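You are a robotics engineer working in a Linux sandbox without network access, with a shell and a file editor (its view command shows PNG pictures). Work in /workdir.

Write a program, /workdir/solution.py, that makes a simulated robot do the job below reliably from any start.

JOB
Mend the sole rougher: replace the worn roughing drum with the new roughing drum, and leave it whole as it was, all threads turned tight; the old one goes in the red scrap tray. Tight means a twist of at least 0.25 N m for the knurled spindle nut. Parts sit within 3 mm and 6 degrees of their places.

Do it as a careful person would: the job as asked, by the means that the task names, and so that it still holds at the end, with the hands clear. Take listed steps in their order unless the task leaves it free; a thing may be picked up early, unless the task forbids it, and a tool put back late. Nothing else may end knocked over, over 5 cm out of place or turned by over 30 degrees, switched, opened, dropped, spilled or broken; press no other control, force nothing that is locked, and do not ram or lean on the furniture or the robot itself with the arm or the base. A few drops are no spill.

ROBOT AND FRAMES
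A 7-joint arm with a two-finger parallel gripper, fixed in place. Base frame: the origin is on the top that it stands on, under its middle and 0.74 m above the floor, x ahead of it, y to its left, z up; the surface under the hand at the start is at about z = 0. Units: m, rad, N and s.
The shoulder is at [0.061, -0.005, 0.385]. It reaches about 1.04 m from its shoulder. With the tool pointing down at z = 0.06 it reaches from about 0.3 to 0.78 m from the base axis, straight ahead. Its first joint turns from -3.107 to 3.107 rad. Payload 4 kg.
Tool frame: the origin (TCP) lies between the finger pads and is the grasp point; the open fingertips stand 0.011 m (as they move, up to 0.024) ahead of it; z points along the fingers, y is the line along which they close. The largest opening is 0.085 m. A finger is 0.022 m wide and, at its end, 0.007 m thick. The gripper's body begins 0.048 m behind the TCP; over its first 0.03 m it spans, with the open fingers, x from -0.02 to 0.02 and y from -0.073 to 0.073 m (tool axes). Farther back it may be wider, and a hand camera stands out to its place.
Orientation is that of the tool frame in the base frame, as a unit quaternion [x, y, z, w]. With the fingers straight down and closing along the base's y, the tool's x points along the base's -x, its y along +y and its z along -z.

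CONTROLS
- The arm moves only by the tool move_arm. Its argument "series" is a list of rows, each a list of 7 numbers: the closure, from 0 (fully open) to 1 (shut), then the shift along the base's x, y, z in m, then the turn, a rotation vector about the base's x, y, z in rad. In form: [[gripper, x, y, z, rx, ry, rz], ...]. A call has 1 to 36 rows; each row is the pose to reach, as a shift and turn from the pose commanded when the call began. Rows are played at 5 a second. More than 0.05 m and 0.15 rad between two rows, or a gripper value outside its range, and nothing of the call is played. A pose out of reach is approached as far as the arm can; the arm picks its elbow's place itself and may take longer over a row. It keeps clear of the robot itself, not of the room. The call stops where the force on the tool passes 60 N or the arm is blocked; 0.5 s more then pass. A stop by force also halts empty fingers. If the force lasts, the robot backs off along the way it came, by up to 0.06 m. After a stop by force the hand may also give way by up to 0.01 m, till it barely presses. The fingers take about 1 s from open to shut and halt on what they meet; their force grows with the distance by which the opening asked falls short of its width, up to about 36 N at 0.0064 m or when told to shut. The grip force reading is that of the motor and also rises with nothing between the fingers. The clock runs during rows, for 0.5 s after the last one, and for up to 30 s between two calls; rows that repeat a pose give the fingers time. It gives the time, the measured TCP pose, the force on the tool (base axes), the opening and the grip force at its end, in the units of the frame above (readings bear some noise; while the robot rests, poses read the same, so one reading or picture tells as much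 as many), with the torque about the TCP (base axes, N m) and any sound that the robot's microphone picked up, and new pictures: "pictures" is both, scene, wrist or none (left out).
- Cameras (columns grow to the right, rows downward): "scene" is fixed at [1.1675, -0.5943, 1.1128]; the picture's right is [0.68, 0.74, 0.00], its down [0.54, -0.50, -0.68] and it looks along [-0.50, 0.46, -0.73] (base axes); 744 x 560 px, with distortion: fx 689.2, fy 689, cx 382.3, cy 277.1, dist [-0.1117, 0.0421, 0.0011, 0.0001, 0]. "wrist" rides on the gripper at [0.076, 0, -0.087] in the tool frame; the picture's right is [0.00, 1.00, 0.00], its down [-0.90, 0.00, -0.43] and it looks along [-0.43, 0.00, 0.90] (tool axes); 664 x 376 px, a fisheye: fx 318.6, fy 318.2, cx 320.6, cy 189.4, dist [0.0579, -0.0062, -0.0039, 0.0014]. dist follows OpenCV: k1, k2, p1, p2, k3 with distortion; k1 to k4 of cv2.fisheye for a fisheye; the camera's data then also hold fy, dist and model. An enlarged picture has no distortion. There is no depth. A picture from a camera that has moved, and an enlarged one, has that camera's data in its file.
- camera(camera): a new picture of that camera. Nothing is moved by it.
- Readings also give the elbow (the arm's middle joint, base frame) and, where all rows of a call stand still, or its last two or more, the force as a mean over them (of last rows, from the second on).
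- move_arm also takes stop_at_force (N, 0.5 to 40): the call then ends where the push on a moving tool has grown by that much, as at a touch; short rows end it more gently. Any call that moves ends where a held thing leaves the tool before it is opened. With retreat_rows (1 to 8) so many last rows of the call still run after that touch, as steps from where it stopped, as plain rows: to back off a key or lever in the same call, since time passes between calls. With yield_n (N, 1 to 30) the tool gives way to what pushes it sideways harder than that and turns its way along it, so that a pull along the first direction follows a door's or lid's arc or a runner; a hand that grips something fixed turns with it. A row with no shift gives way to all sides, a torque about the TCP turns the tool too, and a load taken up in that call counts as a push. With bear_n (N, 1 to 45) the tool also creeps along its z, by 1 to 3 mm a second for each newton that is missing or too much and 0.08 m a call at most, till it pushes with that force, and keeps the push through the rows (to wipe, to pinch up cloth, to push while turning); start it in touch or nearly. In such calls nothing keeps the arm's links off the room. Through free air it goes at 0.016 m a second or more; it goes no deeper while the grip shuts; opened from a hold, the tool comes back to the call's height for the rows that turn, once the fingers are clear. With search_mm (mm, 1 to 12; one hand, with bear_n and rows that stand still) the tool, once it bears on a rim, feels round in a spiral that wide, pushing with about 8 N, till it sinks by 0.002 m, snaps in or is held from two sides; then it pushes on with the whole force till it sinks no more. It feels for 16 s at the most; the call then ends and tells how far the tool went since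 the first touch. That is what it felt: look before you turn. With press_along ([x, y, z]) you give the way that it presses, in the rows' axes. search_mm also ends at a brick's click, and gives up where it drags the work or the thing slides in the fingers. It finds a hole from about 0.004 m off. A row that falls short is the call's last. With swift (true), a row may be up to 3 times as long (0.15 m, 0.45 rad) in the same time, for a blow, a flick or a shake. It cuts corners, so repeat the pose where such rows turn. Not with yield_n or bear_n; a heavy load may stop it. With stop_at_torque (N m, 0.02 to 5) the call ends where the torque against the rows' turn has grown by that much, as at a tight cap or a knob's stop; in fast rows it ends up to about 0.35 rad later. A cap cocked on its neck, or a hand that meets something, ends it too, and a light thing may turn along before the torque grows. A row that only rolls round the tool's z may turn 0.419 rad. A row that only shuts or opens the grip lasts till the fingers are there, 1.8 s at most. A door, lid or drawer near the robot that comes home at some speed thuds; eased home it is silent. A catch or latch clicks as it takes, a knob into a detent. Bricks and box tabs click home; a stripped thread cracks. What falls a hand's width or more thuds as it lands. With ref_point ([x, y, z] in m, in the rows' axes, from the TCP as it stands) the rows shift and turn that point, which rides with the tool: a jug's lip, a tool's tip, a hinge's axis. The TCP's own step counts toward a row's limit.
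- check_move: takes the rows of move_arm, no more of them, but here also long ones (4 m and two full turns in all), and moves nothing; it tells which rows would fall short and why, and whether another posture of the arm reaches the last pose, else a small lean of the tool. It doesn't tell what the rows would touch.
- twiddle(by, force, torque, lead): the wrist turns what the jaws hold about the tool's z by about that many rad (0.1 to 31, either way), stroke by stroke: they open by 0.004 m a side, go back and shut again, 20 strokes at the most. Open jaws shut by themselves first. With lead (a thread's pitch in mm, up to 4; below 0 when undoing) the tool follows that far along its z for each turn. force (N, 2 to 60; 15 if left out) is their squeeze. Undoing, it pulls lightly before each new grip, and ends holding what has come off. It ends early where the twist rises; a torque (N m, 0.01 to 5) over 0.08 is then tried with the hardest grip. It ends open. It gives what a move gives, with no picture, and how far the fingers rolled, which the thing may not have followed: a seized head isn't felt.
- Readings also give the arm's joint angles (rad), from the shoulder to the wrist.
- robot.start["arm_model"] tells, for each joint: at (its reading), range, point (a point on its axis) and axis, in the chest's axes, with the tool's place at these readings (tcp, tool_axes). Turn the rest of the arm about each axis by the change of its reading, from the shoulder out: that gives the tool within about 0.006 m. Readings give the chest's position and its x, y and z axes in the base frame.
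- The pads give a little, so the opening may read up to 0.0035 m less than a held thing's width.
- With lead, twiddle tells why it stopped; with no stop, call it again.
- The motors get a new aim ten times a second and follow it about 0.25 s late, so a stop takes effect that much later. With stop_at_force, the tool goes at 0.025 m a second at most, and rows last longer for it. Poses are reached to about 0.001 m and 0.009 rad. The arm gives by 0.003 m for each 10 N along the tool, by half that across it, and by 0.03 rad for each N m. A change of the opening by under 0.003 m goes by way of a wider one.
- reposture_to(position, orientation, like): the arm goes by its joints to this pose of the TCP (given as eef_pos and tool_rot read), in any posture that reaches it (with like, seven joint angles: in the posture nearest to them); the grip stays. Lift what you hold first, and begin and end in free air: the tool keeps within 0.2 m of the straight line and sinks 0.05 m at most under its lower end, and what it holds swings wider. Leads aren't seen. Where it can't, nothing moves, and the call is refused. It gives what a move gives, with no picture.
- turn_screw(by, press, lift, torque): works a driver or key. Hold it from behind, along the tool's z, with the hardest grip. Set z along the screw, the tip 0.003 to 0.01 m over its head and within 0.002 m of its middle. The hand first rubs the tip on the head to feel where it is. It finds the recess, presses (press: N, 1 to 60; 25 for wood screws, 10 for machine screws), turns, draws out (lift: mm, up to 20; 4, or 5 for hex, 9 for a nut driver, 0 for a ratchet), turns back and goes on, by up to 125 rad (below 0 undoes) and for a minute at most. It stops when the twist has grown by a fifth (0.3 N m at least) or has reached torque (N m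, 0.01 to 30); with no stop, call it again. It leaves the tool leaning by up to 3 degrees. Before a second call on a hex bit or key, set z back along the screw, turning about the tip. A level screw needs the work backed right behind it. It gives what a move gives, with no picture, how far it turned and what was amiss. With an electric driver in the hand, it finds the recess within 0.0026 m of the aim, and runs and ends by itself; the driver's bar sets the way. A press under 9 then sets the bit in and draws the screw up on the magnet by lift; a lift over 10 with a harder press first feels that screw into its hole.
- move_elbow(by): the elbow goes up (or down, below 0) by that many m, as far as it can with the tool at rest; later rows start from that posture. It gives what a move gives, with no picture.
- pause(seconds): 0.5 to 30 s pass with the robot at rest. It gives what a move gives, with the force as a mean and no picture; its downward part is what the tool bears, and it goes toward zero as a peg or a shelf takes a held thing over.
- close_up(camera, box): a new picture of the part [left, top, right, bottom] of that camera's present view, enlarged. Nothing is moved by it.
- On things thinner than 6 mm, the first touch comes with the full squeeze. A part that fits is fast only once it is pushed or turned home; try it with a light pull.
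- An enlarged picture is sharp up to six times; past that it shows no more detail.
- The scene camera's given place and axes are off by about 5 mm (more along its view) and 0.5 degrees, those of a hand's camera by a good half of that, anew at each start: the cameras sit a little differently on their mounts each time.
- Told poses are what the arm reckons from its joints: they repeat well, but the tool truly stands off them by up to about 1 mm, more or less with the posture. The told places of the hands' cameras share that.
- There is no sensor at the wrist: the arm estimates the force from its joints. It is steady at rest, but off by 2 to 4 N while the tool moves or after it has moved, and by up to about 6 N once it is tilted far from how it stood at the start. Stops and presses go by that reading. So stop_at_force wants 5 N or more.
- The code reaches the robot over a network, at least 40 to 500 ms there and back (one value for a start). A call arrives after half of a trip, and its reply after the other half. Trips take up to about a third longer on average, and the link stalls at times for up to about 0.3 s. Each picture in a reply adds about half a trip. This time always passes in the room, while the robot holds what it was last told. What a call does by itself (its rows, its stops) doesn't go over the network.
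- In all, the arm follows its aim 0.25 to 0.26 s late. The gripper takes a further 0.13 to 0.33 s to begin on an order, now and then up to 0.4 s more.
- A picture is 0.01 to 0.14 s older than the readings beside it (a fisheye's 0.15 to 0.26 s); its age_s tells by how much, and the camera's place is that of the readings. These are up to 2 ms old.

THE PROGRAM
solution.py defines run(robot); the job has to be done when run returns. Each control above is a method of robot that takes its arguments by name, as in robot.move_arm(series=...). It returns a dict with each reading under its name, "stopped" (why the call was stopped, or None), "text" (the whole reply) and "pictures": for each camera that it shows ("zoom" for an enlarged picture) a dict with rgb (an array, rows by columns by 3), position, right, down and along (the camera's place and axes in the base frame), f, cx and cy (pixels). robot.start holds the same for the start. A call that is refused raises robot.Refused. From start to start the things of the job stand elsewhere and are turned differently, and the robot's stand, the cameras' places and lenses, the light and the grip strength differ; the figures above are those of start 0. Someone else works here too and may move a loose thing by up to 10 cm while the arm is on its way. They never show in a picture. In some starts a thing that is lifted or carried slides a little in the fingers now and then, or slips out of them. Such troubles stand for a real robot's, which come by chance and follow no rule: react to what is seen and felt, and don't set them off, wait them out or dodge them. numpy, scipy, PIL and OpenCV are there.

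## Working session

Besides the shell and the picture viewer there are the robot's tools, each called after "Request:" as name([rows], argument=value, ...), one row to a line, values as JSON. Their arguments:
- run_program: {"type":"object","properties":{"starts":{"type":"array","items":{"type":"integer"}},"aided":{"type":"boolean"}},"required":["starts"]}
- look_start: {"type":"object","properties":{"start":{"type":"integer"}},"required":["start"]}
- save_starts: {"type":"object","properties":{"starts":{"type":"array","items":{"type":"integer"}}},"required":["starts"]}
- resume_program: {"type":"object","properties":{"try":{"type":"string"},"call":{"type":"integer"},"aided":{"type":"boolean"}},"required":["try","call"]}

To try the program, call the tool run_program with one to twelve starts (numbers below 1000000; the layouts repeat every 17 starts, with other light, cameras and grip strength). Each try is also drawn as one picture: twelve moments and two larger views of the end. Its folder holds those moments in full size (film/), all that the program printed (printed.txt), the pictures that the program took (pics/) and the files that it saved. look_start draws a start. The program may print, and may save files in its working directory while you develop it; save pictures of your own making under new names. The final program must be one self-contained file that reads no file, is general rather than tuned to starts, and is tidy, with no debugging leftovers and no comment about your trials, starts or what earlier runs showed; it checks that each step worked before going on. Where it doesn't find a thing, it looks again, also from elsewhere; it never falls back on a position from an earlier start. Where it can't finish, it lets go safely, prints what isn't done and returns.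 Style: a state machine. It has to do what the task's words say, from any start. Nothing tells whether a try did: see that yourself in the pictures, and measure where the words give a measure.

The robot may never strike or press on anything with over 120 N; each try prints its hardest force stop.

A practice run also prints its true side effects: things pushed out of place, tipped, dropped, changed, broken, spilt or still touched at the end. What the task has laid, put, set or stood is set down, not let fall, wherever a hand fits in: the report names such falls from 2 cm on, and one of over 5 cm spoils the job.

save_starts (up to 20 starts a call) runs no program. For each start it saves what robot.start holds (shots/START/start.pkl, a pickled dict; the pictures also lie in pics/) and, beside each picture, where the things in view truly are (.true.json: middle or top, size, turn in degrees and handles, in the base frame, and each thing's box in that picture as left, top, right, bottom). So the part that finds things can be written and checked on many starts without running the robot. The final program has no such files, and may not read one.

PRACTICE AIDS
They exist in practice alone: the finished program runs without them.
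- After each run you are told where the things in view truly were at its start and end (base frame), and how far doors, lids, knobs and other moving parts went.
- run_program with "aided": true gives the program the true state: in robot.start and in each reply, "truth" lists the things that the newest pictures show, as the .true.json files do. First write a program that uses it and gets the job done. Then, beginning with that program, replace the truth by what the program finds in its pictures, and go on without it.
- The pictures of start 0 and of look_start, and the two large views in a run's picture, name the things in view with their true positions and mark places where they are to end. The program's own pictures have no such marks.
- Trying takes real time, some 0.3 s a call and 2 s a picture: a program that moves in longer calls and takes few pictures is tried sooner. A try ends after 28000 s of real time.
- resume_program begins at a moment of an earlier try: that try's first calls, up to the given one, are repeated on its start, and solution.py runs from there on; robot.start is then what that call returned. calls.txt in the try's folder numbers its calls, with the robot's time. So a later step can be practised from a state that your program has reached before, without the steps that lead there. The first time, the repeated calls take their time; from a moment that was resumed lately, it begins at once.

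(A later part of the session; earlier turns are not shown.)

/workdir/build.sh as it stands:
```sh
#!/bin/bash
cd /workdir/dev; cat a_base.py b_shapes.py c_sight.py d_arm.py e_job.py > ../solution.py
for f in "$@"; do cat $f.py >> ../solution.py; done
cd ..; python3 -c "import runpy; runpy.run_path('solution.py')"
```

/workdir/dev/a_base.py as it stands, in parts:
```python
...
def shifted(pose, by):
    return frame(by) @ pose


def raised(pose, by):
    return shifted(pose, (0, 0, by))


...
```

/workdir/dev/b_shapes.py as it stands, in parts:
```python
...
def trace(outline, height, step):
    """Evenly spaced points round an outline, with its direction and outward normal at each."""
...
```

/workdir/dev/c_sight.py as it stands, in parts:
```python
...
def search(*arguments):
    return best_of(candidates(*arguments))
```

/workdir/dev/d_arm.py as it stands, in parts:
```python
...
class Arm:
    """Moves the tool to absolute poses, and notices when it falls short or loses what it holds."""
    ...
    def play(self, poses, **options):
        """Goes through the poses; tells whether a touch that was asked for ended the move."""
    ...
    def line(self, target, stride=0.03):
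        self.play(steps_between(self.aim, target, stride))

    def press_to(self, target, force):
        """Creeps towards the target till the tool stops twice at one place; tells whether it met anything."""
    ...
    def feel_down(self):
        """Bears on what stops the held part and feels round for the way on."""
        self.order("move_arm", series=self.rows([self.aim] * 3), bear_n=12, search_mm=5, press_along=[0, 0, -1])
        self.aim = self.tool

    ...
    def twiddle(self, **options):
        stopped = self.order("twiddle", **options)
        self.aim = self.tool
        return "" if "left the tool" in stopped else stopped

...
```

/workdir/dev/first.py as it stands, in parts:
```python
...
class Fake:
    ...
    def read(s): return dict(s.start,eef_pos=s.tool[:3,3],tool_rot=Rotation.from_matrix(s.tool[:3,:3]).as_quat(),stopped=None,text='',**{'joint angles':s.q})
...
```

View /workdir/runs/041_start506/film.png

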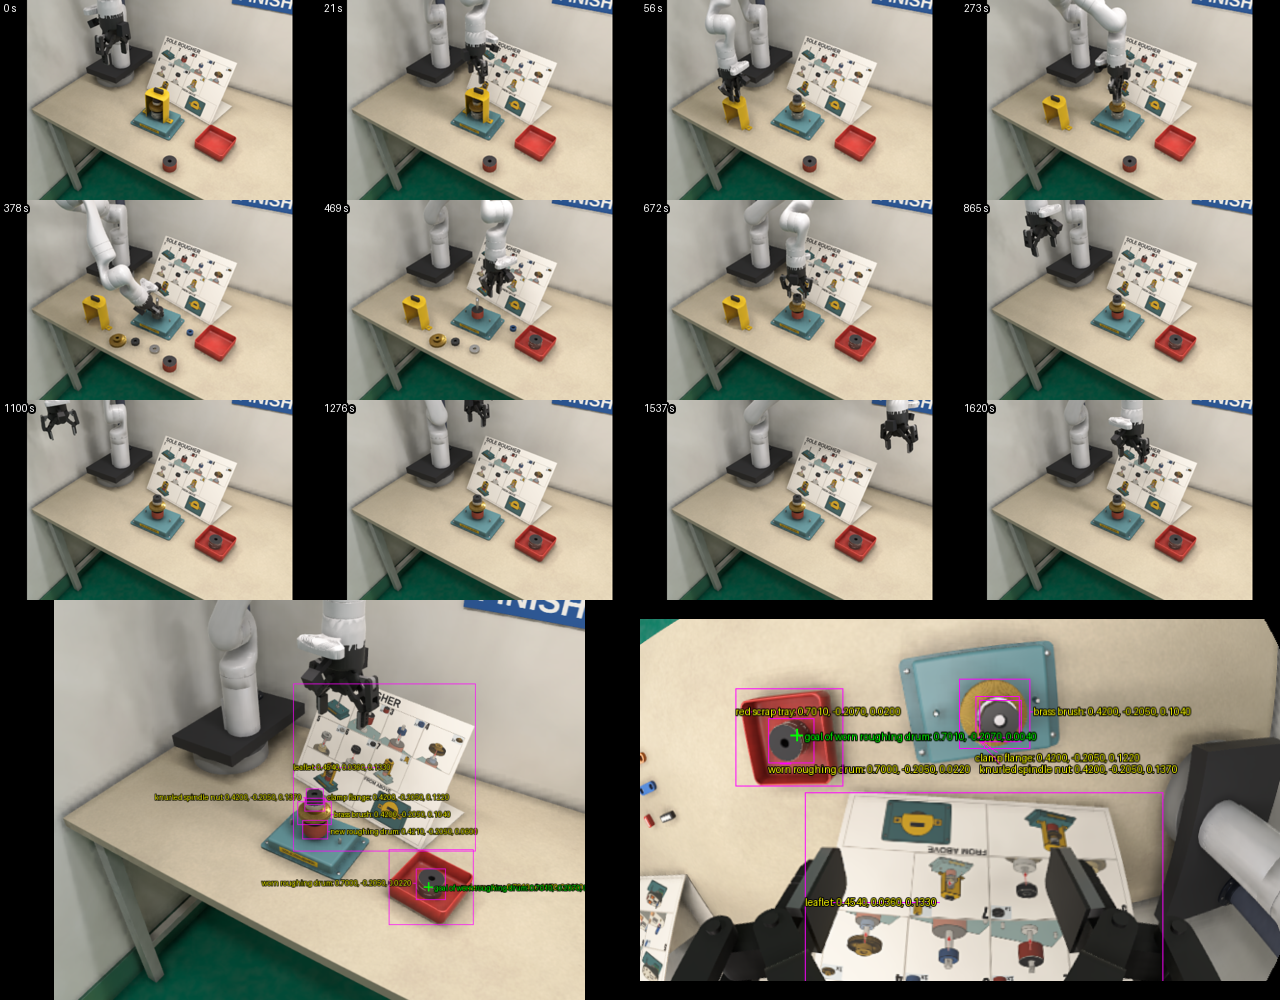

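View /workdir/runs/041_start503/film.png

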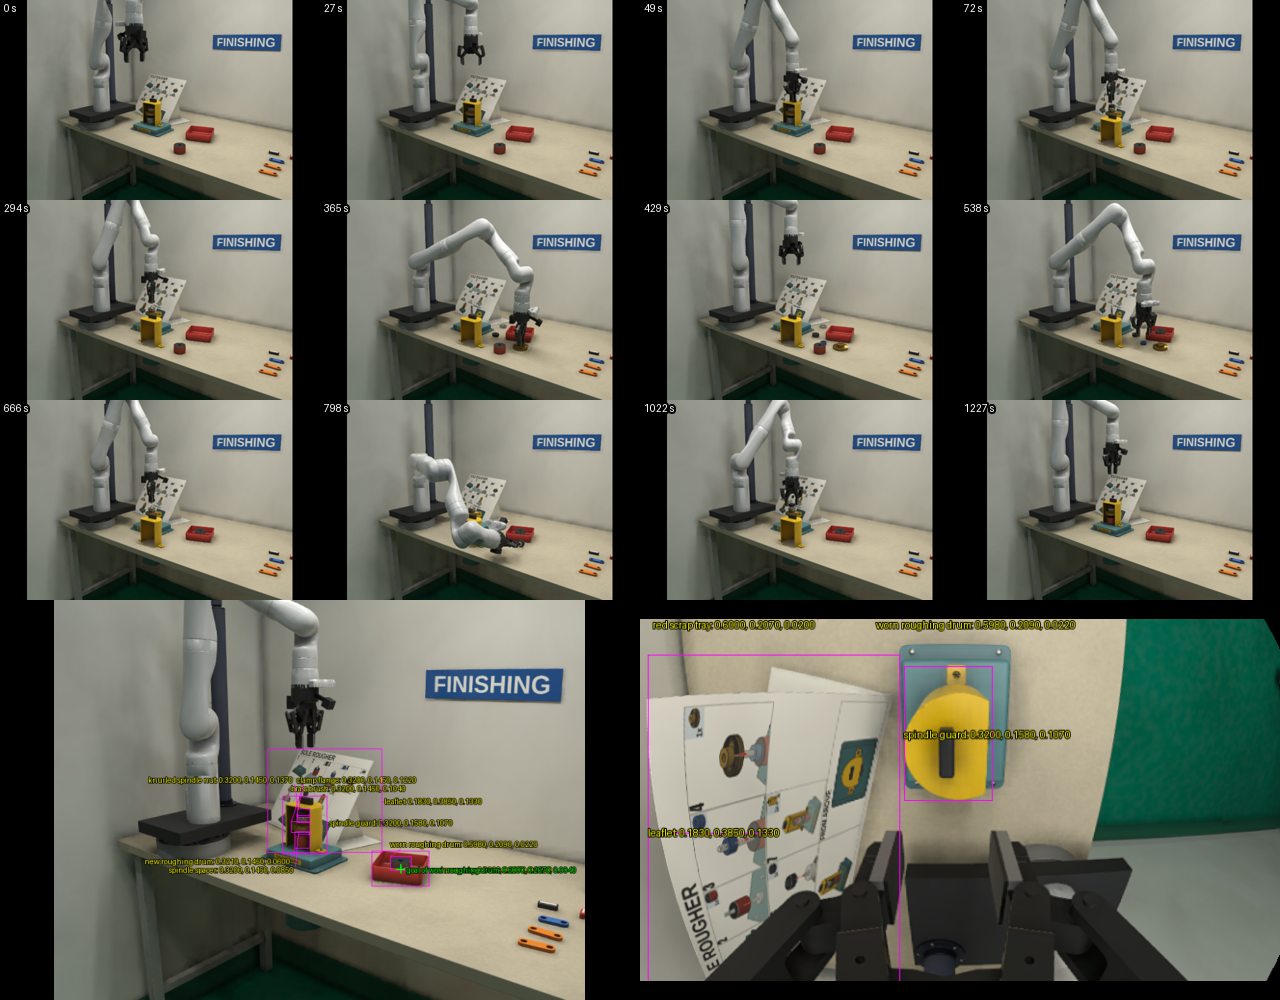

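```bash
cd /workdir && grep -l "DROP.*guard\|(guard): it has left" runs/*/printed.txt | while read f; do echo "== $f"; grep -i "guard" $f | uniq -c | head -12 | cut -c1-150; done
```

```text
== runs/024_start3/printed.txt
      1 DROP guard [0.577, 0.032, 0.327] call 19 carry (guard): let fall
      1 The guard is nowhere to be seen.
      1 Not done: the guard is not laid aside.
      1 Not done: the guard is not fitted to the machine.
== runs/024_start4/printed.txt
      1 call 22 lower (guard): it has left the fingers
      1 Not done: the guard is not fitted to the machine.
== runs/024_start7/printed.txt
      1 DROP guard [0.483, -0.07, 0.326] call 19 carry (guard): let fall
      1 The guard is nowhere to be seen.
      1 Not done: the guard is not laid aside.
      1 Not done: the guard is not fitted to the machine.
== runs/025_start0/printed.txt
      1 DROP lift guard [0.471, 0.007, 0.272] call 18 lift (guard): let fall
      1 call 93 approach (guard): it is not where it was
      1 call 107 approach (guard): it cannot be reached
      1 The guard is nowhere to be seen.
      1 Not done: the guard is not laid aside.
      1 Not done: the guard is not fitted to the machine.
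      1 Not done: the guard is not laid aside.
      1 Not done: the guard is not fitted to the machine.
      1 Not done: the guard is not laid aside.
      1 Not done: the guard is not fitted to the machine.
== runs/025_start1/printed.txt
      1 DROP lift guard [0.371, 0.007, 0.327] call 22 lift (guard): let fall
      1 The guard is nowhere to be seen.
      1 Not done: the guard is not laid aside.
      1 Not done: the guard is not fitted to the machine.
      1 Not done: the guard is not laid aside.
      1 Not done: the guard is not fitted to the machine.
      1 Not done: the guard is not laid aside.
      1 Not done: the guard is not fitted to the machine.
== runs/025_start2/printed.txt
      1 DROP carry guard [0.4, -0.054, 0.325] call 19 carry (guard): let fall
      1 call 36 approach (guard): it is not where it was
      1 DROP lift guard [0.637, -0.217, 0.21] call 76 lift (guard): let fall
      1 The guard is nowhere to be seen.
      1 Not done: the guard is not fitted to the machine.
      1 Not done: the guard is not laid aside.
      1 Not done: the guard is not fitted to the machine.
      1 Not done: the guard is not laid aside.
      1 Not done: the guard is not fitted to the machine.
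== runs/025_start3/printed.txt
      1 DROP lower guard [0.661, 0.153, 0.19] call 21 lower (guard): let fall
      1 The guard is nowhere to be seen.
      1 Not done: the guard is not laid aside.
      1 Not done: the guard is not fitted to the machine.
      1 Not done: the guard is not laid aside.
      1 Not done: the guard is not fitted to the machine.
      1 Not done: the guard is not laid aside.
      1 Not done: the guard is not fitted to the machine.
== runs/025_start4/printed.txt
      1 DROP carry guard [0.539, -0.154, 0.328] call 21 carry (guard): let fall
      1 call 33 approach (guard): it cannot be reached
      1 call 46 approach (guard): it cannot be reached
      1 call 59 approach (guard): it cannot be reached
      1 call 72 approach (guard): it cannot be reached
      1 call 85 approach (guard): it cannot be reached
      1 call 98 approach (guard): it cannot be reached
      1 call 111 approach (guard): it cannot be reached
      1 call 124 approach (guard): it cannot be reached
      1 call 137 approach (guard): it cannot be reached
      1 call 152 approach (guard): it cannot be reached
      1 Not done: the guard is not laid aside.
== runs/025_start5/printed.txt
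      1 DROP lift guard [-0.007, -0.53, 0.299] call 18 lift (guard): let fall
      1 call 31 approach (guard): it cannot be reached
      1 call 44 approach (guard): it cannot be reached
      1 call 57 approach (guard): it cannot be reached
      1 call 70 approach (guard): it cannot be reached
      1 call 83 approach (guard): it cannot be reached
      1 call 96 approach (guard): it cannot be reached
      1 call 109 approach (guard): it cannot be reached
      1 call 122 approach (guard): it cannot be reached
      1 call 135 approach (guard): it cannot be reached
      1 call 148 approach (guard): it cannot be reached
      1 Not done: the guard is not laid aside.
== runs/025_start6/printed.txt
      1 DROP carry guard [0.349, -0.284, 0.306] call 21 carry (guard): let fall
      1 DROP lower guard [0.42, -0.194, 0.31] call 63 lower (guard): let fall
      1 DROP lift guard [0.42, -0.192, 0.286] call 115 lift (guard): let fall
      1 The guard is nowhere to be seen.
      1 Not done: the guard is not laid aside.
      1 Not done: the guard is not fitted to the machine.
      1 Not done: the guard is not laid aside.
      1 Not done: the guard is not fitted to the machine.
== runs/025_start8/printed.txt
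      1 DROP lower guard [0.589, 0.036, 0.17] call 22 lower (guard): let fall
      1 DROP carry guard [0.369, -0.044, 0.327] call 46 carry (guard): let fall
      1 call 69 approach (guard): it cannot be reached
      1 call 82 approach (guard): it cannot be reached
      1 call 106 approach (guard): it cannot be reached
      1 call 121 approach (guard): it cannot be reached
      1 call 134 approach (guard): it cannot be reached
      1 call 149 approach (guard): it cannot be reached
      1 call 162 approach (guard): it cannot be reached
      1 call 176 approach (guard): it cannot be reached
      1 call 200 approach (guard): it cannot be reached
      1 call 237 approach (guard): it cannot be reached
== runs/028_start215/printed.txt
      1 call 191 lift (guard): it has left the fingers
== runs/034_start405/printed.txt
      1 lift (guard): it has left the fingers
      1 approach (guard): it is not where it was
      1 carry (guard): it has left the fingers
== runs/041_start506/printed.txt
      1 carry (guard): it has left the fingers
      1 The guard is nowhere to be seen.
      1 Not done: the guard is not fitted to the machine.
== runs/041_start508/printed.txt
      1 lift (guard): it has left the fingers
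     10 approach (guard): it cannot be reached
      1 Not done: the guard is not laid aside.
      1 Not done: the guard is not fitted to the machine.
```

```bash
cd /workdir && ./build.sh z_log && cat mont.py | head -20; ls runs/025_start0/film | tr '\n' ' '; for r in 024_start3 024_start7 025_start0 025_start1 025_start2 025_start3 025_start4 025_start5 025_start6 025_start8; do ls runs/$r/pics/*_scene.png | tail -1; done > /tmp/l.txt; python3 mont.py /tmp/a.png 4 480 $(cat /tmp/l.txt); cat /tmp/l.txt
```

```text
import sys,cv2,numpy as np
out=sys.argv[1]; cols=int(sys.argv[2]); w=int(sys.argv[3]); fs=sys.argv[4:]
ims=[cv2.imread(f) for f in fs]
ims=[cv2.resize(i,(w,int(i.shape[0]*w/i.shape[1])),interpolation=cv2.INTER_AREA if i.shape[1]>w else cv2.INTER_CUBIC) for i in ims]
h=max(i.shape[0] for i in ims)
t=[]
for i,f in zip(ims,fs):
    c=np.zeros((h,w,3),np.uint8); c[:i.shape[0]]=i
    cv2.putText(c,'/'.join(f.split('/')[-3:]).replace('/pics','')[-34:],(3,13),0,0.45,(255,0,255),1); t.append(c)
while len(t)%cols: t.append(t[0]*0)
cv2.imwrite(out,np.vstack([np.hstack(t[i:i+cols]) for i in range(0,len(t),cols)]))
00_0s.png 01_23s.png 02_52s.png 03_108s.png 04_159s.png 05_227s.png 06_366s.png 07_474s.png 08_558s.png 09_691s.png 10_877s.png 11_935s.png runs/024_start3/pics/073_scene.png
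runs/024_start7/pics/125_scene.png
runs/025_start0/pics/214_scene.png
runs/025_start1/pics/118_scene.png
runs/025_start2/pics/158_scene.png
runs/025_start3/pics/079_scene.png
runs/025_start4/pics/177_scene.png
runs/025_start5/pics/170_scene.png
runs/025_start6/pics/227_scene.png
runs/025_start8/pics/270_scene.png
```

View /tmp/a.png

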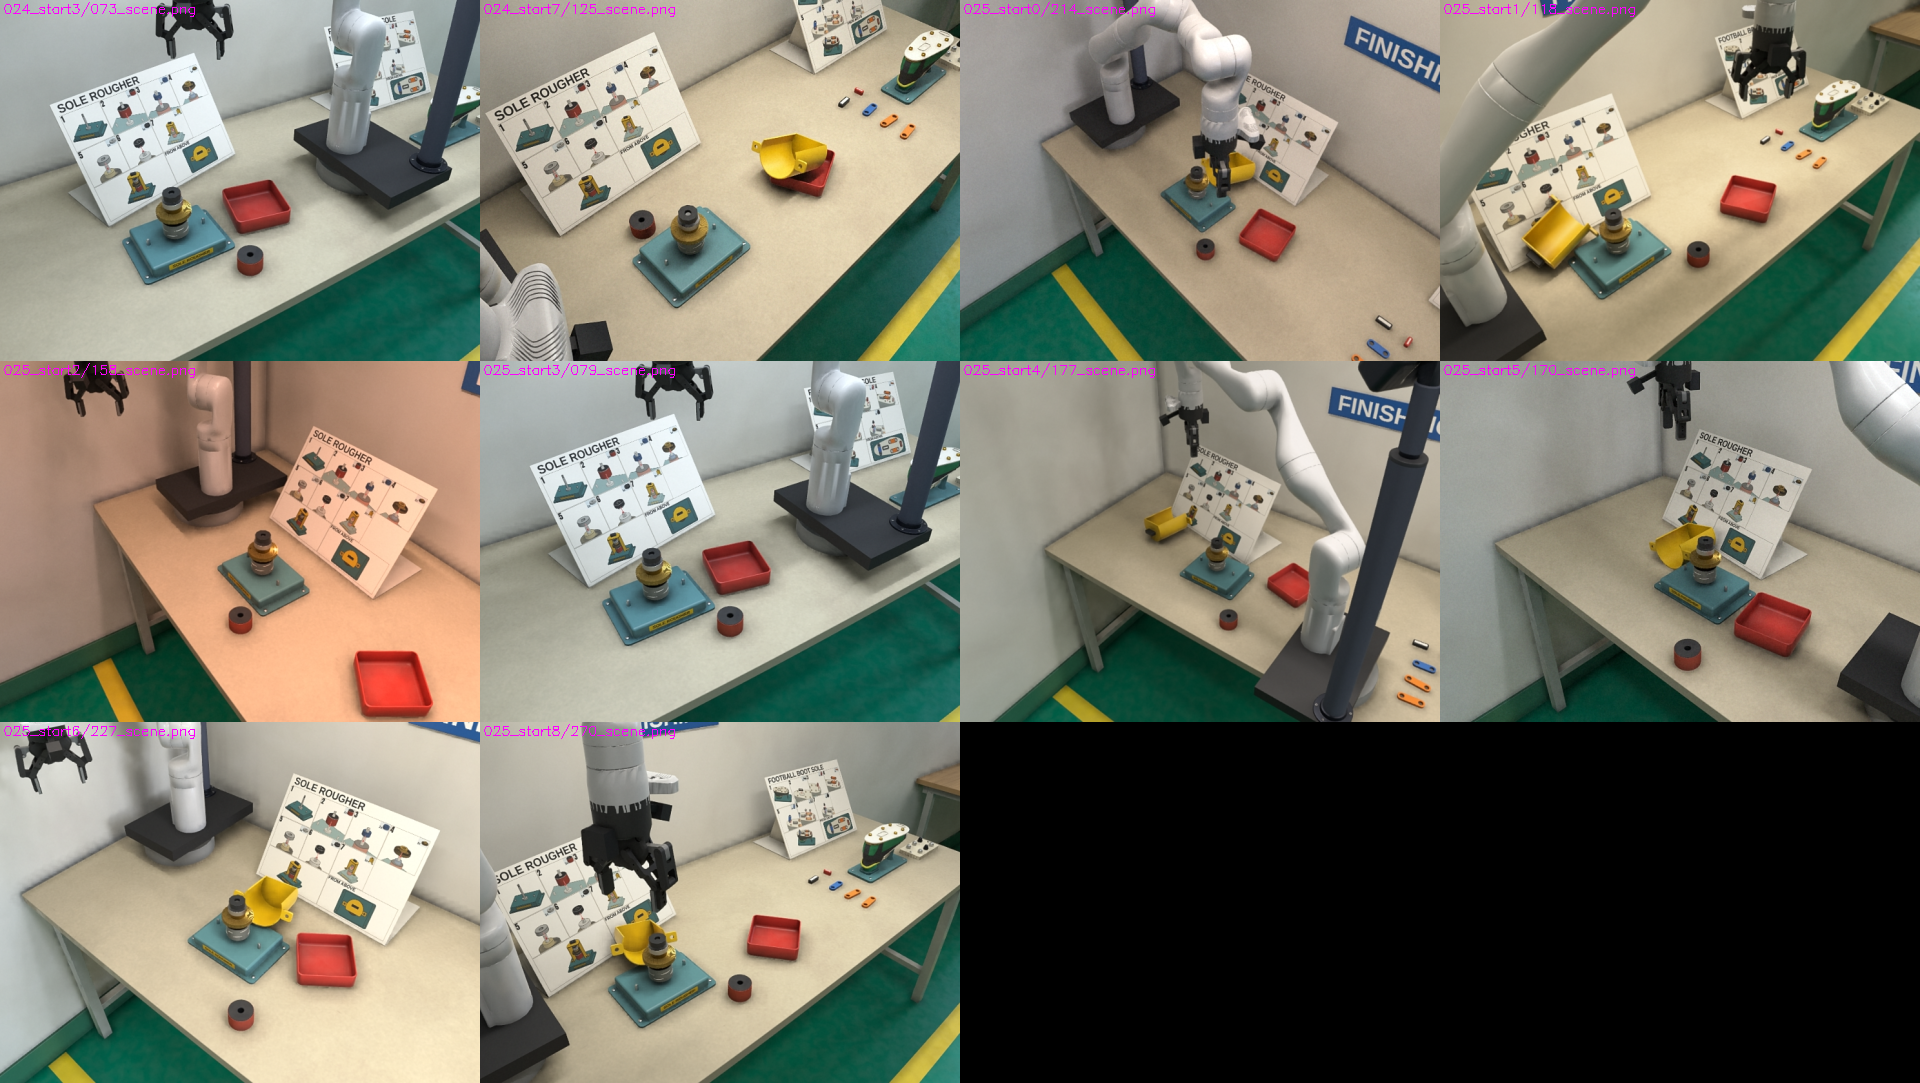

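Request:
run_program(starts=[503,506], aided=true)

```text
start 503: the program ran to its end; ended at 887 s after 218 calls; force stops 0; side effects: none; picture: runs/042_start503/film.png
truly, at the start (base frame, m): new roughing drum middle [0.62, -0.01, 0.018], turned 159.0 degrees; spindle spacer middle [0.32, 0.145, 0.085], turned 0.0 degrees; brass brush middle [0.32, 0.145, 0.104], turned 0.0 degrees; clamp flange middle [0.32, 0.145, 0.122], turned 0.0 degrees; spindle guard middle [0.32, 0.158, 0.107], turned 0.0 degrees; knurled spindle nut middle [0.32, 0.145, 0.137], turned 0.0 degrees; worn roughing drum middle [0.32, 0.145, 0.06], turned 0.0 degrees; red scrap tray top [0.6, 0.207, 0.004], turned 19.0 degrees
truly, at the end (base frame, m): new roughing drum middle [0.32, 0.145, 0.06], turned -108.0 degrees; spindle spacer middle [0.32, 0.145, 0.085], turned -8.0 degrees; brass brush middle [0.32, 0.144, 0.104], turned 6.0 degrees; clamp flange middle [0.32, 0.144, 0.122], turned -7.0 degrees; spindle guard middle [0.32, 0.158, 0.107], turned 0.0 degrees; knurled spindle nut middle [0.32, 0.145, 0.137], turned 141.0 degrees; worn roughing drum middle [0.599, 0.208, 0.022], turned 75.0 degrees; red scrap tray top [0.6, 0.207, 0.004], turned 19.0 degrees; leaflet middle [0.183, 0.385, 0.133], turned -18.0 degrees; red scrap tray middle [0.6, 0.207, 0.02], turned 19.0 degrees
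The sole rougher is mended.
cpu 21

start 506: the program ran to its end; ended at 815 s after 222 calls; force stops 0; side effects: none; picture: runs/042_start506/film.png
truly, at the start (base frame, m): new roughing drum middle [0.592, -0.395, 0.018], turned -122.0 degrees; brass brush middle [0.42, -0.205, 0.104], turned 0.0 degrees; clamp flange middle [0.42, -0.205, 0.122], turned 0.0 degrees; spindle guard middle [0.42, -0.192, 0.107], turned 0.0 degrees; knurled spindle nut middle [0.42, -0.205, 0.137], turned 0.0 degrees; worn roughing drum middle [0.42, -0.205, 0.06], turned 0.0 degrees; red scrap tray top [0.701, -0.206, 0.004], turned 171.0 degrees
truly, at the end (base frame, m): new roughing drum middle [0.421, -0.205, 0.06], turned -77.0 degrees; brass brush middle [0.421, -0.205, 0.104], turned 5.0 degrees; clamp flange middle [0.42, -0.204, 0.122], turned 4.0 degrees; spindle guard middle [0.42, -0.192, 0.107], turned 0.0 degrees; knurled spindle nut middle [0.42, -0.205, 0.137], turned 153.0 degrees; worn roughing drum middle [0.7, -0.205, 0.022], turned -180.0 degrees; red scrap tray top [0.703, -0.206, 0.004], turned 171.0 degrees; leaflet middle [0.454, 0.036, 0.133], turned -13.0 degrees; red scrap tray middle [0.703, -0.206, 0.02], turned 171.0 degrees
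The sole rougher is mended.
cpu 21
```

```bash
cd /workdir && awk '$2>640 && $2<1030' runs/041_start503/calls.txt | awk '{printf "%s:%s:%s ",$1,$2,substr($4,1,6)}'; echo; ls runs/041_start503/pics | grep wrist.png | awk -F_ '$1>195 && $1<300' | tr '\n' ' '
```

```text
192:640.3:move_a 193:642.4:move_a 194:643.8:move_a 195:647.2:move_a 196:648.4:move_a 197:649.9:move_a 198:651.9:move_a 199:654.1:move_a 200:655.6:move_a 201:657.9:move_a 202:660.1:move_a 203:661.9:move_a 204:665.5:move_a 205:666.9:move_a 206:668.6:move_a 207:671.1:move_a 208:697.4:twiddl 209:699.8:move_a 210:701.8:move_a 211:703.2:move_a 212:705.5:move_a 213:707.3:move_a 214:709.1:move_a 215:710.5:move_a 216:714.0:move_a 217:717.0:move_a 218:718.4:move_a 219:727.0:move_a 220:728.4:move_a 221:732.1:move_a 222:733.5:move_a 223:737.1:move_a 224:738.5:move_a 225:743.4:move_a 226:746.5:move_a 227:747.7:move_a 228:749.1:move_a 229:751.0:move_a 230:752.4:move_a 231:754.2:move_a 232:756.4:move_a 233:758.6:move_a 234:763.1:move_a 235:764.9:move_a 236:768.6:move_a 237:771.6:move_e 238:775.0:move_a 239:778.4:move_a 240:781.8:move_a 241:785.1:move_a 242:788.3:move_a 243:789.7:move_a 244:791.5:move_a 245:793.9:move_a 246:796.0:move_a 247:798.0:move_a 248:800.0:move_a 249:801.9:move_a 250:805.0:move_a 251:807.7:move_a 252:810.6:move_a 253:813.1:move_e 254:814.5:move_a 255:818.0:move_a 256:821.0:move_a 257:822.4:move_a 258:830.3:move_a 259:831.7:move_a 260:835.3:move_a 261:836.7:move_a 262:840.4:move_a 263:841.9:move_a 264:851.8:move_a 265:854.8:move_a 266:856.2:move_a 267:859.9:move_a 268:861.4:move_a 269:865.1:move_a 270:866.5:move_a 271:874.4:move_a 272:877.8:move_a 273:879.0:move_a 274:880.5:move_a 275:882.4:move_a 276:883.8:move_a 277:885.4:move_a 278:887.8:move_a 279:890.0:move_a 280:891.9:move_a 281:895.0:move_a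 282:896.9:move_e 283:900.0:move_a 284:902.2:move_e 285:903.7:move_a 286:905.5:move_a 287:906.9:move_a 288:908.7:move_a 289:911.1:move_a 290:913.1:move_a 291:915.1:move_a 292:916.5:move_a 293:920.6:move_a 294:923.4:move_a 295:925.4:move_e 296:927.4:move_a 297:928.9:move_a 298:931.1:move_a 299:932.5:move_a 300:934.1:move_a 301:936.5:move_a 302:938.7:move_a 303:940.5:move_a 304:944.0:move_a 305:947.4:move_a 306:948.8:move_a 307:950.3:move_a 308:952.7:move_a 309:1021.7:twiddl 
197_wrist.png 203_wrist.png 206_wrist.png 208_wrist.png 217_wrist.png 222_wrist.png 225_wrist.png 227_wrist.png 234_wrist.png 241_wrist.png 245_wrist.png 248_wrist.png 250_wrist.png 252_wrist.png 254_wrist.png 258_wrist.png 260_wrist.png 274_wrist.png 286_wrist.png 289_wrist.png 291_wrist.png 293_wrist.png 295_wrist.png 298_wrist.png 
```

```bash
cd /workdir/runs/041_start503/pics && python3 /workdir/mont.py /tmp/a.png 4 480 $(for n in 206 208 217 222 225 227 234 241 245 248 250 252 254 258 260 274 286 289 291 293; do echo ${n}_wrist.png; done); cat 222_wrist.json | head -c 700
```

```text
{"position": [0.3858, 0.1839, 0.2939], "right": [0.5101, -0.8601, 0.0042], "down": [-0.7709, -0.4551, 0.4458], "along": [-0.3815, -0.2307, -0.8951], "f": 318.6, "cx": 320.6, "cy": 189.4, "fy": 318.2, "dist": [0.0579, -0.0062, -0.0039, 0.0014], "model": "fisheye", "age_s": 0.199}
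```

View /tmp/a.png

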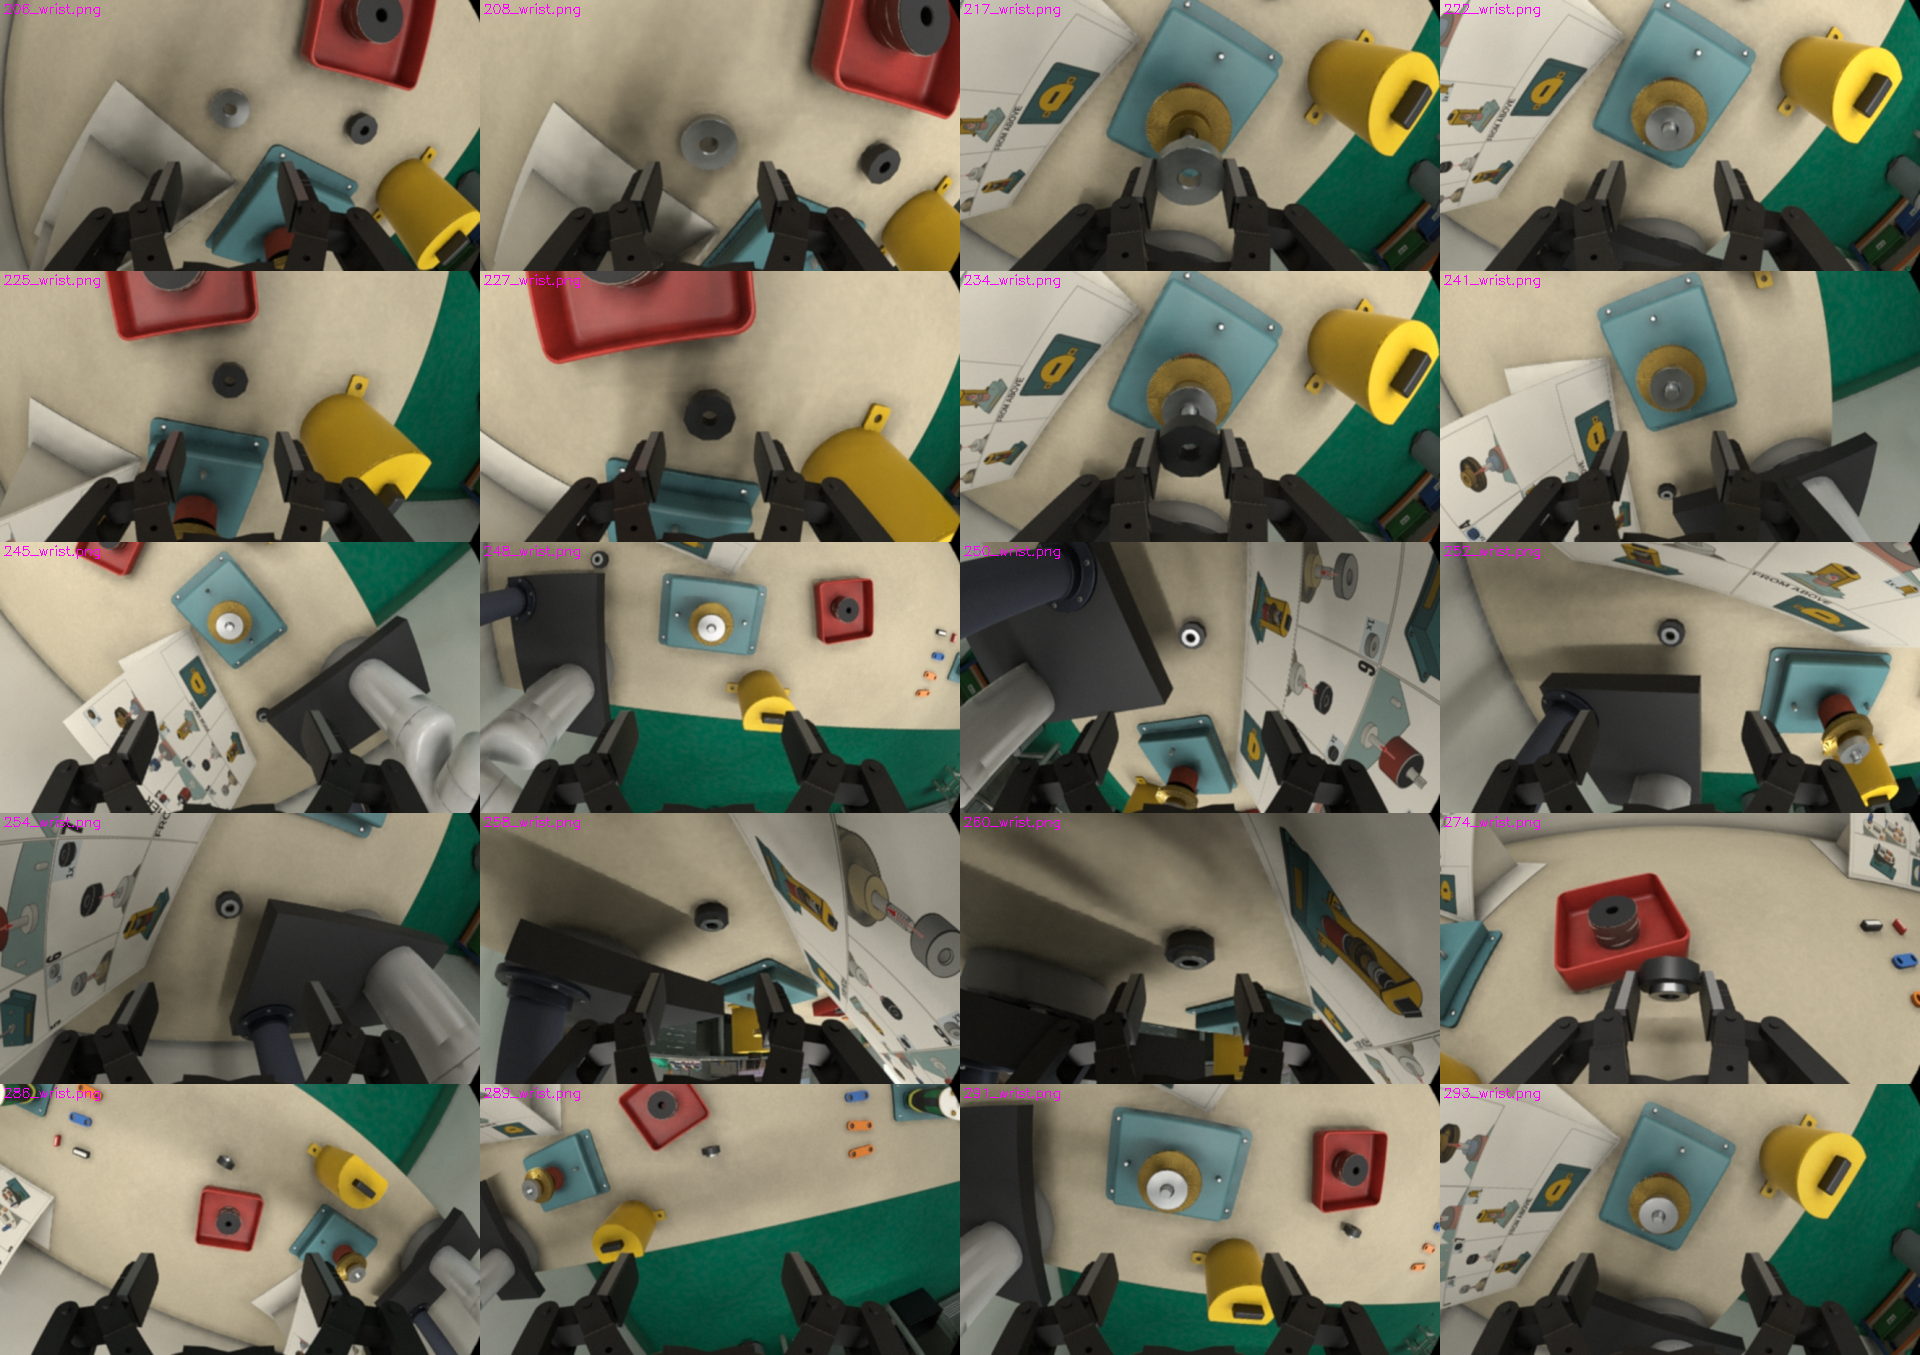

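```bash
cd /workdir && cat > solution.py <<'E'
def run(robot):
    print(robot.start['text'][:1200])
    x=robot.camera(camera='wrist'); print([t for t in x['truth'] if 'nut' in t['name']])
    x=robot.twiddle(by=25,force=30,lead=1.75,torque=.35); print(x['text'][:1500])
    x=robot.camera(camera='wrist'); print([t for t in x['truth'] if 'nut' in t['name']])
E
grep -n -B6 -A6 "STATE screw" runs/042_start503/trace.txt | cut -c1-330
```

```text
308-  187 move_arm[9] t=617.7 p=[0.3194, 0.1434, 0.1865] F=[2.3, -0.8, -1.3] w=0.0365 g=19.3 q=[0.55, 0.38, 0.06, 2.3, -0.05, 0.47, 0.09] 
309-  188 move_arm[2 wrist] t=619.1 p=[0.3193, 0.1435, 0.1867] F=[2.5, -0.8, -0.8] w=0.0365 g=19.5 q=[0.55, 0.37, 0.06, 2.3, -0.05, 0.47, 0.09] 
310-  HELD carry spindle nut 0.68 shift=[-1.6  0.5  3.6] err=[-2.9 -1.7 -2.8] lean=0.2/1 yaw=-16.1
311-STATE lower spindle nut fitted to the machine
312-  189 move_arm[1] t=620.8 p=[0.3204, 0.1456, 0.1853] F=[0.9, -0.5, -1.1] w=0.0365 g=20.1 q=[0.55, 0.38, 0.06, 2.29, -0.05, 0.47, 0.09] 
313-  190 move_arm[6] t=623.2 p=[0.3193, 0.1451, 0.1658] F=[2.6, -1.2, 0.2] w=0.0365 g=19.4 q=[0.54, 0.44, 0.05, 2.32, -0.06, 0.38, 0.09] ["stopped in row 6: the force on the tool changed by as much as was asked; the commanded pose now lies on the row's line, as far along as the tool got"]
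314:STATE screw spindle nut fitted to the machine
315-  191 twiddle[0] t=692.3 p=[0.3188, 0.1449, 0.1617] F=[1.7, -0.2, -2.1] w=0.0545 g=0.0 q=[1.26, 0.65, 1.07, 2.35, -0.98, 0.7, -2.94] ['fingers rolled: 16.581', 'strokes: 6']
316-  192 twiddle[0] t=756.8 p=[0.3185, 0.1453, 0.1589] F=[1.7, -1.1, -0.5] w=0.0545 g=0.1 q=[1.25, 0.66, 1.06, 2.35, -1.0, 0.69, -2.92] ['fingers rolled: 12.566', 'strokes: 5']
317-  193 twiddle[0] t=815.3 p=[0.3192, 0.145, 0.1558] F=[1.5, -0.6, -1.7] w=0.0545 g=0.1 q=[0.99, 0.52, 0.65, 2.35, -0.73, 0.47, -1.64] ['fingers rolled: 8.744', 'strokes: 5', 'stopped: the twist at the wrist rose to the torque asked for']
318-  194 twiddle[0] t=833.6 p=[0.3197, 0.1449, 0.1562] F=[2.5, 0.6, -1.6] w=0.056 g=0.0 q=[1.15, 0.6, 0.89, 2.35, -0.92, 0.59, -2.36] ['fingers rolled: 2.007', 'strokes: 3']
319-STATE release spindle nut fitted to the machine
320-  195 move_arm[3] t=835.7 p=[0.3197, 0.1449, 0.1563] F=[2.6, 0.3, -1.6] w=0.05 g=0.1 q=[1.15, 0.6, 0.89, 2.35, -0.92, 0.59, -2.36] 
```

Request:
resume_program(try="041_start503", call=207, aided=true)

```text
start 503: the program ran to its end; ended at 699 s after 3 calls; force stops 0; side effects: none; picture: runs/043_start503/film.png
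truly, at the start (base frame, m): new roughing drum middle [0.62, -0.01, 0.018], turned 159.0 degrees; spindle spacer middle [0.32, 0.145, 0.085], turned 0.0 degrees; brass brush middle [0.32, 0.145, 0.104], turned 0.0 degrees; clamp flange middle [0.32, 0.145, 0.122], turned 0.0 degrees; spindle guard middle [0.32, 0.158, 0.107], turned 0.0 degrees; knurled spindle nut middle [0.32, 0.145, 0.137], turned 0.0 degrees; worn roughing drum middle [0.32, 0.145, 0.06], turned 0.0 degrees; red scrap tray top [0.6, 0.207, 0.004], turned 19.0 degrees
truly, at the end (base frame, m): new roughing drum middle [0.321, 0.145, 0.06], turned 129.0 degrees; brass brush middle [0.32, 0.145, 0.104], turned 7.0 degrees; clamp flange middle [0.32, 0.145, 0.122], turned -6.0 degrees; spindle guard middle [0.453, -0.002, 0.073], turned 0.0 degrees; knurled spindle nut middle [0.469, 0.272, 0.009], turned 139.0 degrees; worn roughing drum middle [0.598, 0.209, 0.022], turned 69.0 degrees; red scrap tray top [0.6, 0.207, 0.004], turned 19.0 degrees; leaflet middle [0.183, 0.385, 0.133], turned -18.0 degrees; red scrap tray middle [0.6, 0.207, 0.02], turned 19.0 degrees
time_s: 671.1
eef_pos: [0.3213, 0.1452, 0.1661]
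tool_rot: [0.964, 0.266, -0.001, 0.0]
contact_force: [1.3, 0.3, -2.2]
moment: [-0.2, 0.15, 0.21]
opening: 0.0365
grasp_force: 19.8
joint angles: [0.559, 0.436, 0.073, 2.311, -0.084, 0.396, 0.122]
elbow: [0.2139, 0.09, 0.766]
joints allow a turn about the tool's z of: [4.363, -4.363]
chest position: [0.0, -0.0002, 0.3848]
chest axes: [[1.0, 0.0, 0.0], [0.0, 1.0, 0.0], [0.0, 0.0, 1.0]]
stopped in row 6: the force on the tool changed by as much as was asked; the commanded pose now lies on the row's line, as far along as the tool got
[{'name': 'knurled spindle nut', 'centre': [0.321, 0.145, 0.15], 'size': [0.038, 0.036, 0.018], 'yaw': 176.0, 'tilt': 2, 'foot_top_z': [0.14, 0.16]}]
time_s: 698.3
eef_pos: [0.3193, 0.1456, 0.1619]
tool_rot: [0.986, -0.169, -0.001, 0.009]
contact_force: [2.6, 0.6, -1.4]
mean force: [1.56, -0.44, -1.5]
moment: [-0.2, 0.27, 0.13]
opening: 0.0105
grasp_force: 36.8
joint angles: [0.742, 0.459, 0.291, 2.314, -0.291, 0.412, -0.548]
elbow: [0.2021, 0.123, 0.7609]
chest position: [0.0, -0.0002, 0.3848]
chest axes: [[1.0, 0.0, 0.0], [0.0, 1.0, 0.0], [0.0, 0.0, 1.0]]
fingers rolled: 4.014
strokes: 2
stopped: the grip shut on nothing
[{'name': 'knurled spindle nut', 'centre': [0.469, 0.272, 0.009], 'size': [0.038, 0.036, 0.018], 'yaw': 139.0, 'tilt': 0, 'foot_top_z': [0.0, 0.018]}]
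```

```bash
cd /workdir && cat > /tmp/n.py <<'E'
import re,glob,numpy as np
np.set_printoptions(precision=1,suppress=True)
for f in sorted(glob.glob('runs/03[3-9]_start*/trace.txt')+glob.glob('runs/04*_start*/trace.txt')):
    L=open(f).read().split('\n')
    cal=[l for l in L if l.startswith('  CAL')]
    if not cal: continue
    M=np.array([float(x) for x in re.search(r'\[([^\]]*)\]',cal[0]).group(1).split()])
    ce=re.search(r'err=\[([^\]]*)\]',cal[0])
    for i,l in enumerate(L):
        if l.startswith('STATE screw'):
            h=[x for x in L[:i] if 'HELD' in x][-1]
            P=lambda s:np.array(eval(re.search(r'p=(\[[^\]]*\])',s).group(1)))*1e3
            mv=[x for x in L[:i] if ' p=[' in x][-1]
            tw=[x for x in L[i:i+6] if 'twiddle' in x]
            n=i-max(k for k in range(i) if L[k].startswith('STATE lower'))-1
            print(f[5:17],n,'at',P(mv)-M,'end',P(tw[-1])-M,'drop %.1f'%(P(mv)-P(tw[-1]))[2],h[h.index('nut')+4:][:75], len(tw))
E
python3 /tmp/n.py
```

```text
033_start216 2 at [  0.6   0.9 163.8] end [ -0.6   0.5 151.8] drop 12.0 0.61 shift=[-0.7 -0.   0.6] err=[-0.   0.5 -2. ] lean=0.1/0 yaw=-17.9 4
033_start218 2 at [  0.3  -0.2 165. ] end [ -0.4  -0.7 156. ] drop 9.0 0.61 shift=[-1.  -0.4  2.4] err=[-1.7  0.7 -2.3] lean=0.5/0 yaw=-17.1 4
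033_start221 2 at [  0.    0.6 165. ] end [ -0.2   0.2 155.9] drop 9.1 0.63 shift=[-0.5  0.7  1. ] err=[-0.1 -0.7 -1.1] lean=0.2/0 yaw=17.2 4
033_start222 2 at [ -0.6   0.3 164.6] end [ -0.3  -0.2 154.9] drop 9.7 0.62 shift=[-0.1  0.5  0.9] err=[-0.9 -0.3 -1.4] lean=0.2/0 yaw=-17.3 4
033_start223 2 at [  1.3  -0.4 163.5] end [ -0.3  -0.  152.2] drop 11.3 0.65 shift=[-0.3  0.   1.1] err=[-0.8  0.1 -1.9] lean=0.2/0 yaw=17.2 4
033_start224 2 at [ -0.3   0.6 164.9] end [  0.2   0.1 155. ] drop 9.9 0.67 shift=[0.  0.2 0.9] err=[ 0.2  0.3 -1. ] lean=0.2/1 yaw=-17.7 4
033_start225 2 at [  0.2   0.2 164.9] end [ -0.3  -0.3 158.1] drop 6.8 0.72 shift=[-0.6  0.3  0.3] err=[ 0.3 -0.2 -1.3] lean=0.3/0 yaw=16.9 4
033_start226 2 at [  0.7   0.2 165. ] end [  0.4  -0.3 156. ] drop 9.0 0.68 shift=[-0.2  0.6  0.6] err=[-0.6  0.4 -1. ] lean=0.3/0 yaw=17.8 4
033_start227 2 at [  0.6  -0.4 163.5] end [ -0.2   0.  152.2] drop 11.3 0.73 shift=[-0.2  0.   0.6] err=[-0.  -0.3 -1.3] lean=0.2/0 yaw=18.0 4
033_start229 2 at [  1.3   0.  164.3] end [  0.3   0.3 155.6] drop 8.7 0.66 shift=[-0.6 -0.1  1.1] err=[-1.6  0.4 -1.9] lean=0.1/0 yaw=-17.5 4
033_start237 2 at [ -0.1   0.3 164.9] end [  0.1   0.2 157.5] drop 7.4 0.70 shift=[-0.3 -0.1  1. ] err=[-0.5 -0.3 -1.5] lean=0.2/0 yaw=16.8 4
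035_start420 2 at [ -1.   -1.1 164.9] end [  0.8  -0.1 154.8] drop 10.1 0.67 shift=[ 0.1 -0.4  1.3] err=[-1.  -0.  -2.4] lean=0.1/0 yaw=-16.7 4
035_start422 2 at [ -0.6  -0.3 164.9] end [ -0.7  -0.3 152.4] drop 12.5 0.71 shift=[-0.2 -0.4  1.1] err=[ 0.8  0.8 -1.7] lean=0.4/0 yaw=17.6 4
035_start423 2 at [  1.5  -1.  164.6] end [  0.4  -0.6 154.4] drop 10.2 0.62 shift=[-0.8 -0.   1. ] err=[-0.7  0.8 -0.8] lean=0.2/1 yaw=-17.3 4
035_start424 2 at [  0.7   0.2 165. ] end [  0.4   0.2 154.9] drop 10.1 0.62 shift=[-0.5 -0.1  1.3] err=[-1.8  0.9 -1.4] lean=0.4/0 yaw=-15.9 4
035_start425 2 at [  0.5   0.  165.3] end [ -0.9  -0.2 155.7] drop 9.6 0.72 shift=[-0.4  0.2  1.1] err=[-0.7  0.2 -1.1] lean=0.1/0 yaw=17.7 4
035_start426 2 at [  1.4   0.6 164.4] end [ -0.4   0.4 156.1] drop 8.3 0.68 shift=[-1.1  0.4  2.5] err=[-2.   0.1 -2.1] lean=0.7/0 yaw=-17.1 5
035_start427 2 at [ -0.   -0.5 165.6] end [  0.3  -1.2 161.5] drop 4.1 0.69 shift=[-0.  -0.3  2.4] err=[-1.4  0.3 -1.9] lean=0.4/0 yaw=16.5 4
035_start428 2 at [ -0.2   0.3 164.6] end [ -0.9   0.2 156. ] drop 8.6 0.73 shift=[-0.1  0.2  0.5] err=[-0.  -0.4 -0.7] lean=0.1/0 yaw=-17.8 4
035_start429 2 at [ -0.5  -0.1 164.8] end [ -0.6   0.2 155.9] drop 8.9 0.68 shift=[ 0.5 -0.1  1.1] err=[-0.5  0.8 -1.2] lean=0.1/1 yaw=17.3 4
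035_start430 2 at [ -0.3  -1.2 165.3] end [ -0.4  -0.7 155.5] drop 9.8 0.66 shift=[-0.7 -0.2  0.6] err=[ 0.7  0.8 -1.1] lean=0.1/0 yaw=17.5 4
039_start300 2 at [ -0.3  -0.8 165.4] end [ -0.1  -0.6 155.1] drop 10.3 0.71 shift=[ 0.1 -0.8  1.2] err=[-0.6  1.2 -1.5] lean=0.3/0 yaw=16.5 4
039_start421 2 at [ -0.5   0.5 164.7] end [  1.1  -0.4 157.2] drop 7.5 0.68 shift=[ 0.1 -0.   1. ] err=[-0.8  0.7 -1.3] lean=0.1/0 yaw=18.0 4
039_start432 2 at [  0.9   0.5 164.7] end [  1.2  -0.6 154.9] drop 9.8 0.65 shift=[-0.9  0.6  1. ] err=[-1.1  0.1 -1.9] lean=0.6/0 yaw=17.9 4
039_start433 2 at [  0.2  -1.  164.8] end [ -1.4  -1.2 156.5] drop 8.3 0.66 shift=[-0.3 -0.3  0.7] err=[-0.4  0.6 -1.7] lean=0.4/0 yaw=17.9 4
039_start434 2 at [  0.5   1.1 164.7] end [  2.3   0.7 154.5] drop 10.2 0.61 shift=[-0.4 -0.2  1.4] err=[-1.7  1.1 -1.9] lean=0.4/0 yaw=17.8 4
039_start435 2 at [  0.1   0.4 167.4] end [  0.4   0.3 157.9] drop 9.5 0.67 shift=[-0.8  0.2  4.3] err=[-1.  -1.1 -1.8] lean=0.3/0 yaw=-14.2 4
039_start436 2 at [  0.2  -0.9 164.8] end [  0.3  -1.7 155.6] drop 9.2 0.66 shift=[-0.7 -0.9  0.6] err=[-0.1  1.4 -1.2] lean=0.4/0 yaw=-17.6 4
042_start503 2 at [  0.2   1.4 165.8] end [  0.6   1.2 156.2] drop 9.6 0.68 shift=[-1.6  0.5  3.6] err=[-2.9 -1.7 -2.8] lean=0.2/1 yaw=-16.1 4
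042_start506 2 at [ -0.6  -1.  165.4] end [  0.5  -1.3 157.6] drop 7.8 0.71 shift=[-0.2 -0.9  1.2] err=[ 0.3  0.4 -1. ] lean=0.7/0 yaw=16.7 4
```

```bash
cd /workdir && cat dev/a_base.py dev/b_shapes.py dev/c_sight.py dev/d_arm.py > solution.py && cat >> solution.py <<'E'
def run(robot):
    a=Arm(robot); a.width=0.036-0.0055; a.held_width=0.036
    def say(t):
        x=a.reading; ex=[l[:200] for l in x['text'].split('\n') if l and not l.startswith('joints allow') and l.split(':')[0] not in ('mean force','time_s','eef_pos','tool_rot','contact_force','moment','opening','grasp_force','joint angles','elbow','chest position','chest axes')]
        print(t,np.round((np.array(x['eef_pos'])-(.32,.145,0))*1e3,1),x['contact_force'],x['opening'],[e for e in ex if 'as much as' not in e])
    def tr():
        x=robot.camera(camera='wrist'); print('    ',[(t['centre'],t['tilt']) for t in x['truth'] if 'nut' in t['name']])
    top=a.aim.copy(); say('start'); tr()
    for dx,dy in [(0,0),(-1,0),(-2,0),(-3,0),(-4,0),(-5,0),(-1.5,1.5),(-1.5,-1.5),(1,0)]:
        t=shifted(top,(dx*1e-3,dy*1e-3,0)); a.line(raised(t,-.008)); a.play([a.aim]*2)
        a.press_to(raised(t,-.03),12); say(f'press {dx,dy}')
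        a.feel_down(); say('   feel'); tr()
        a.line(raised(a.aim,.012),.005)
E
```

```text
(no output)
```

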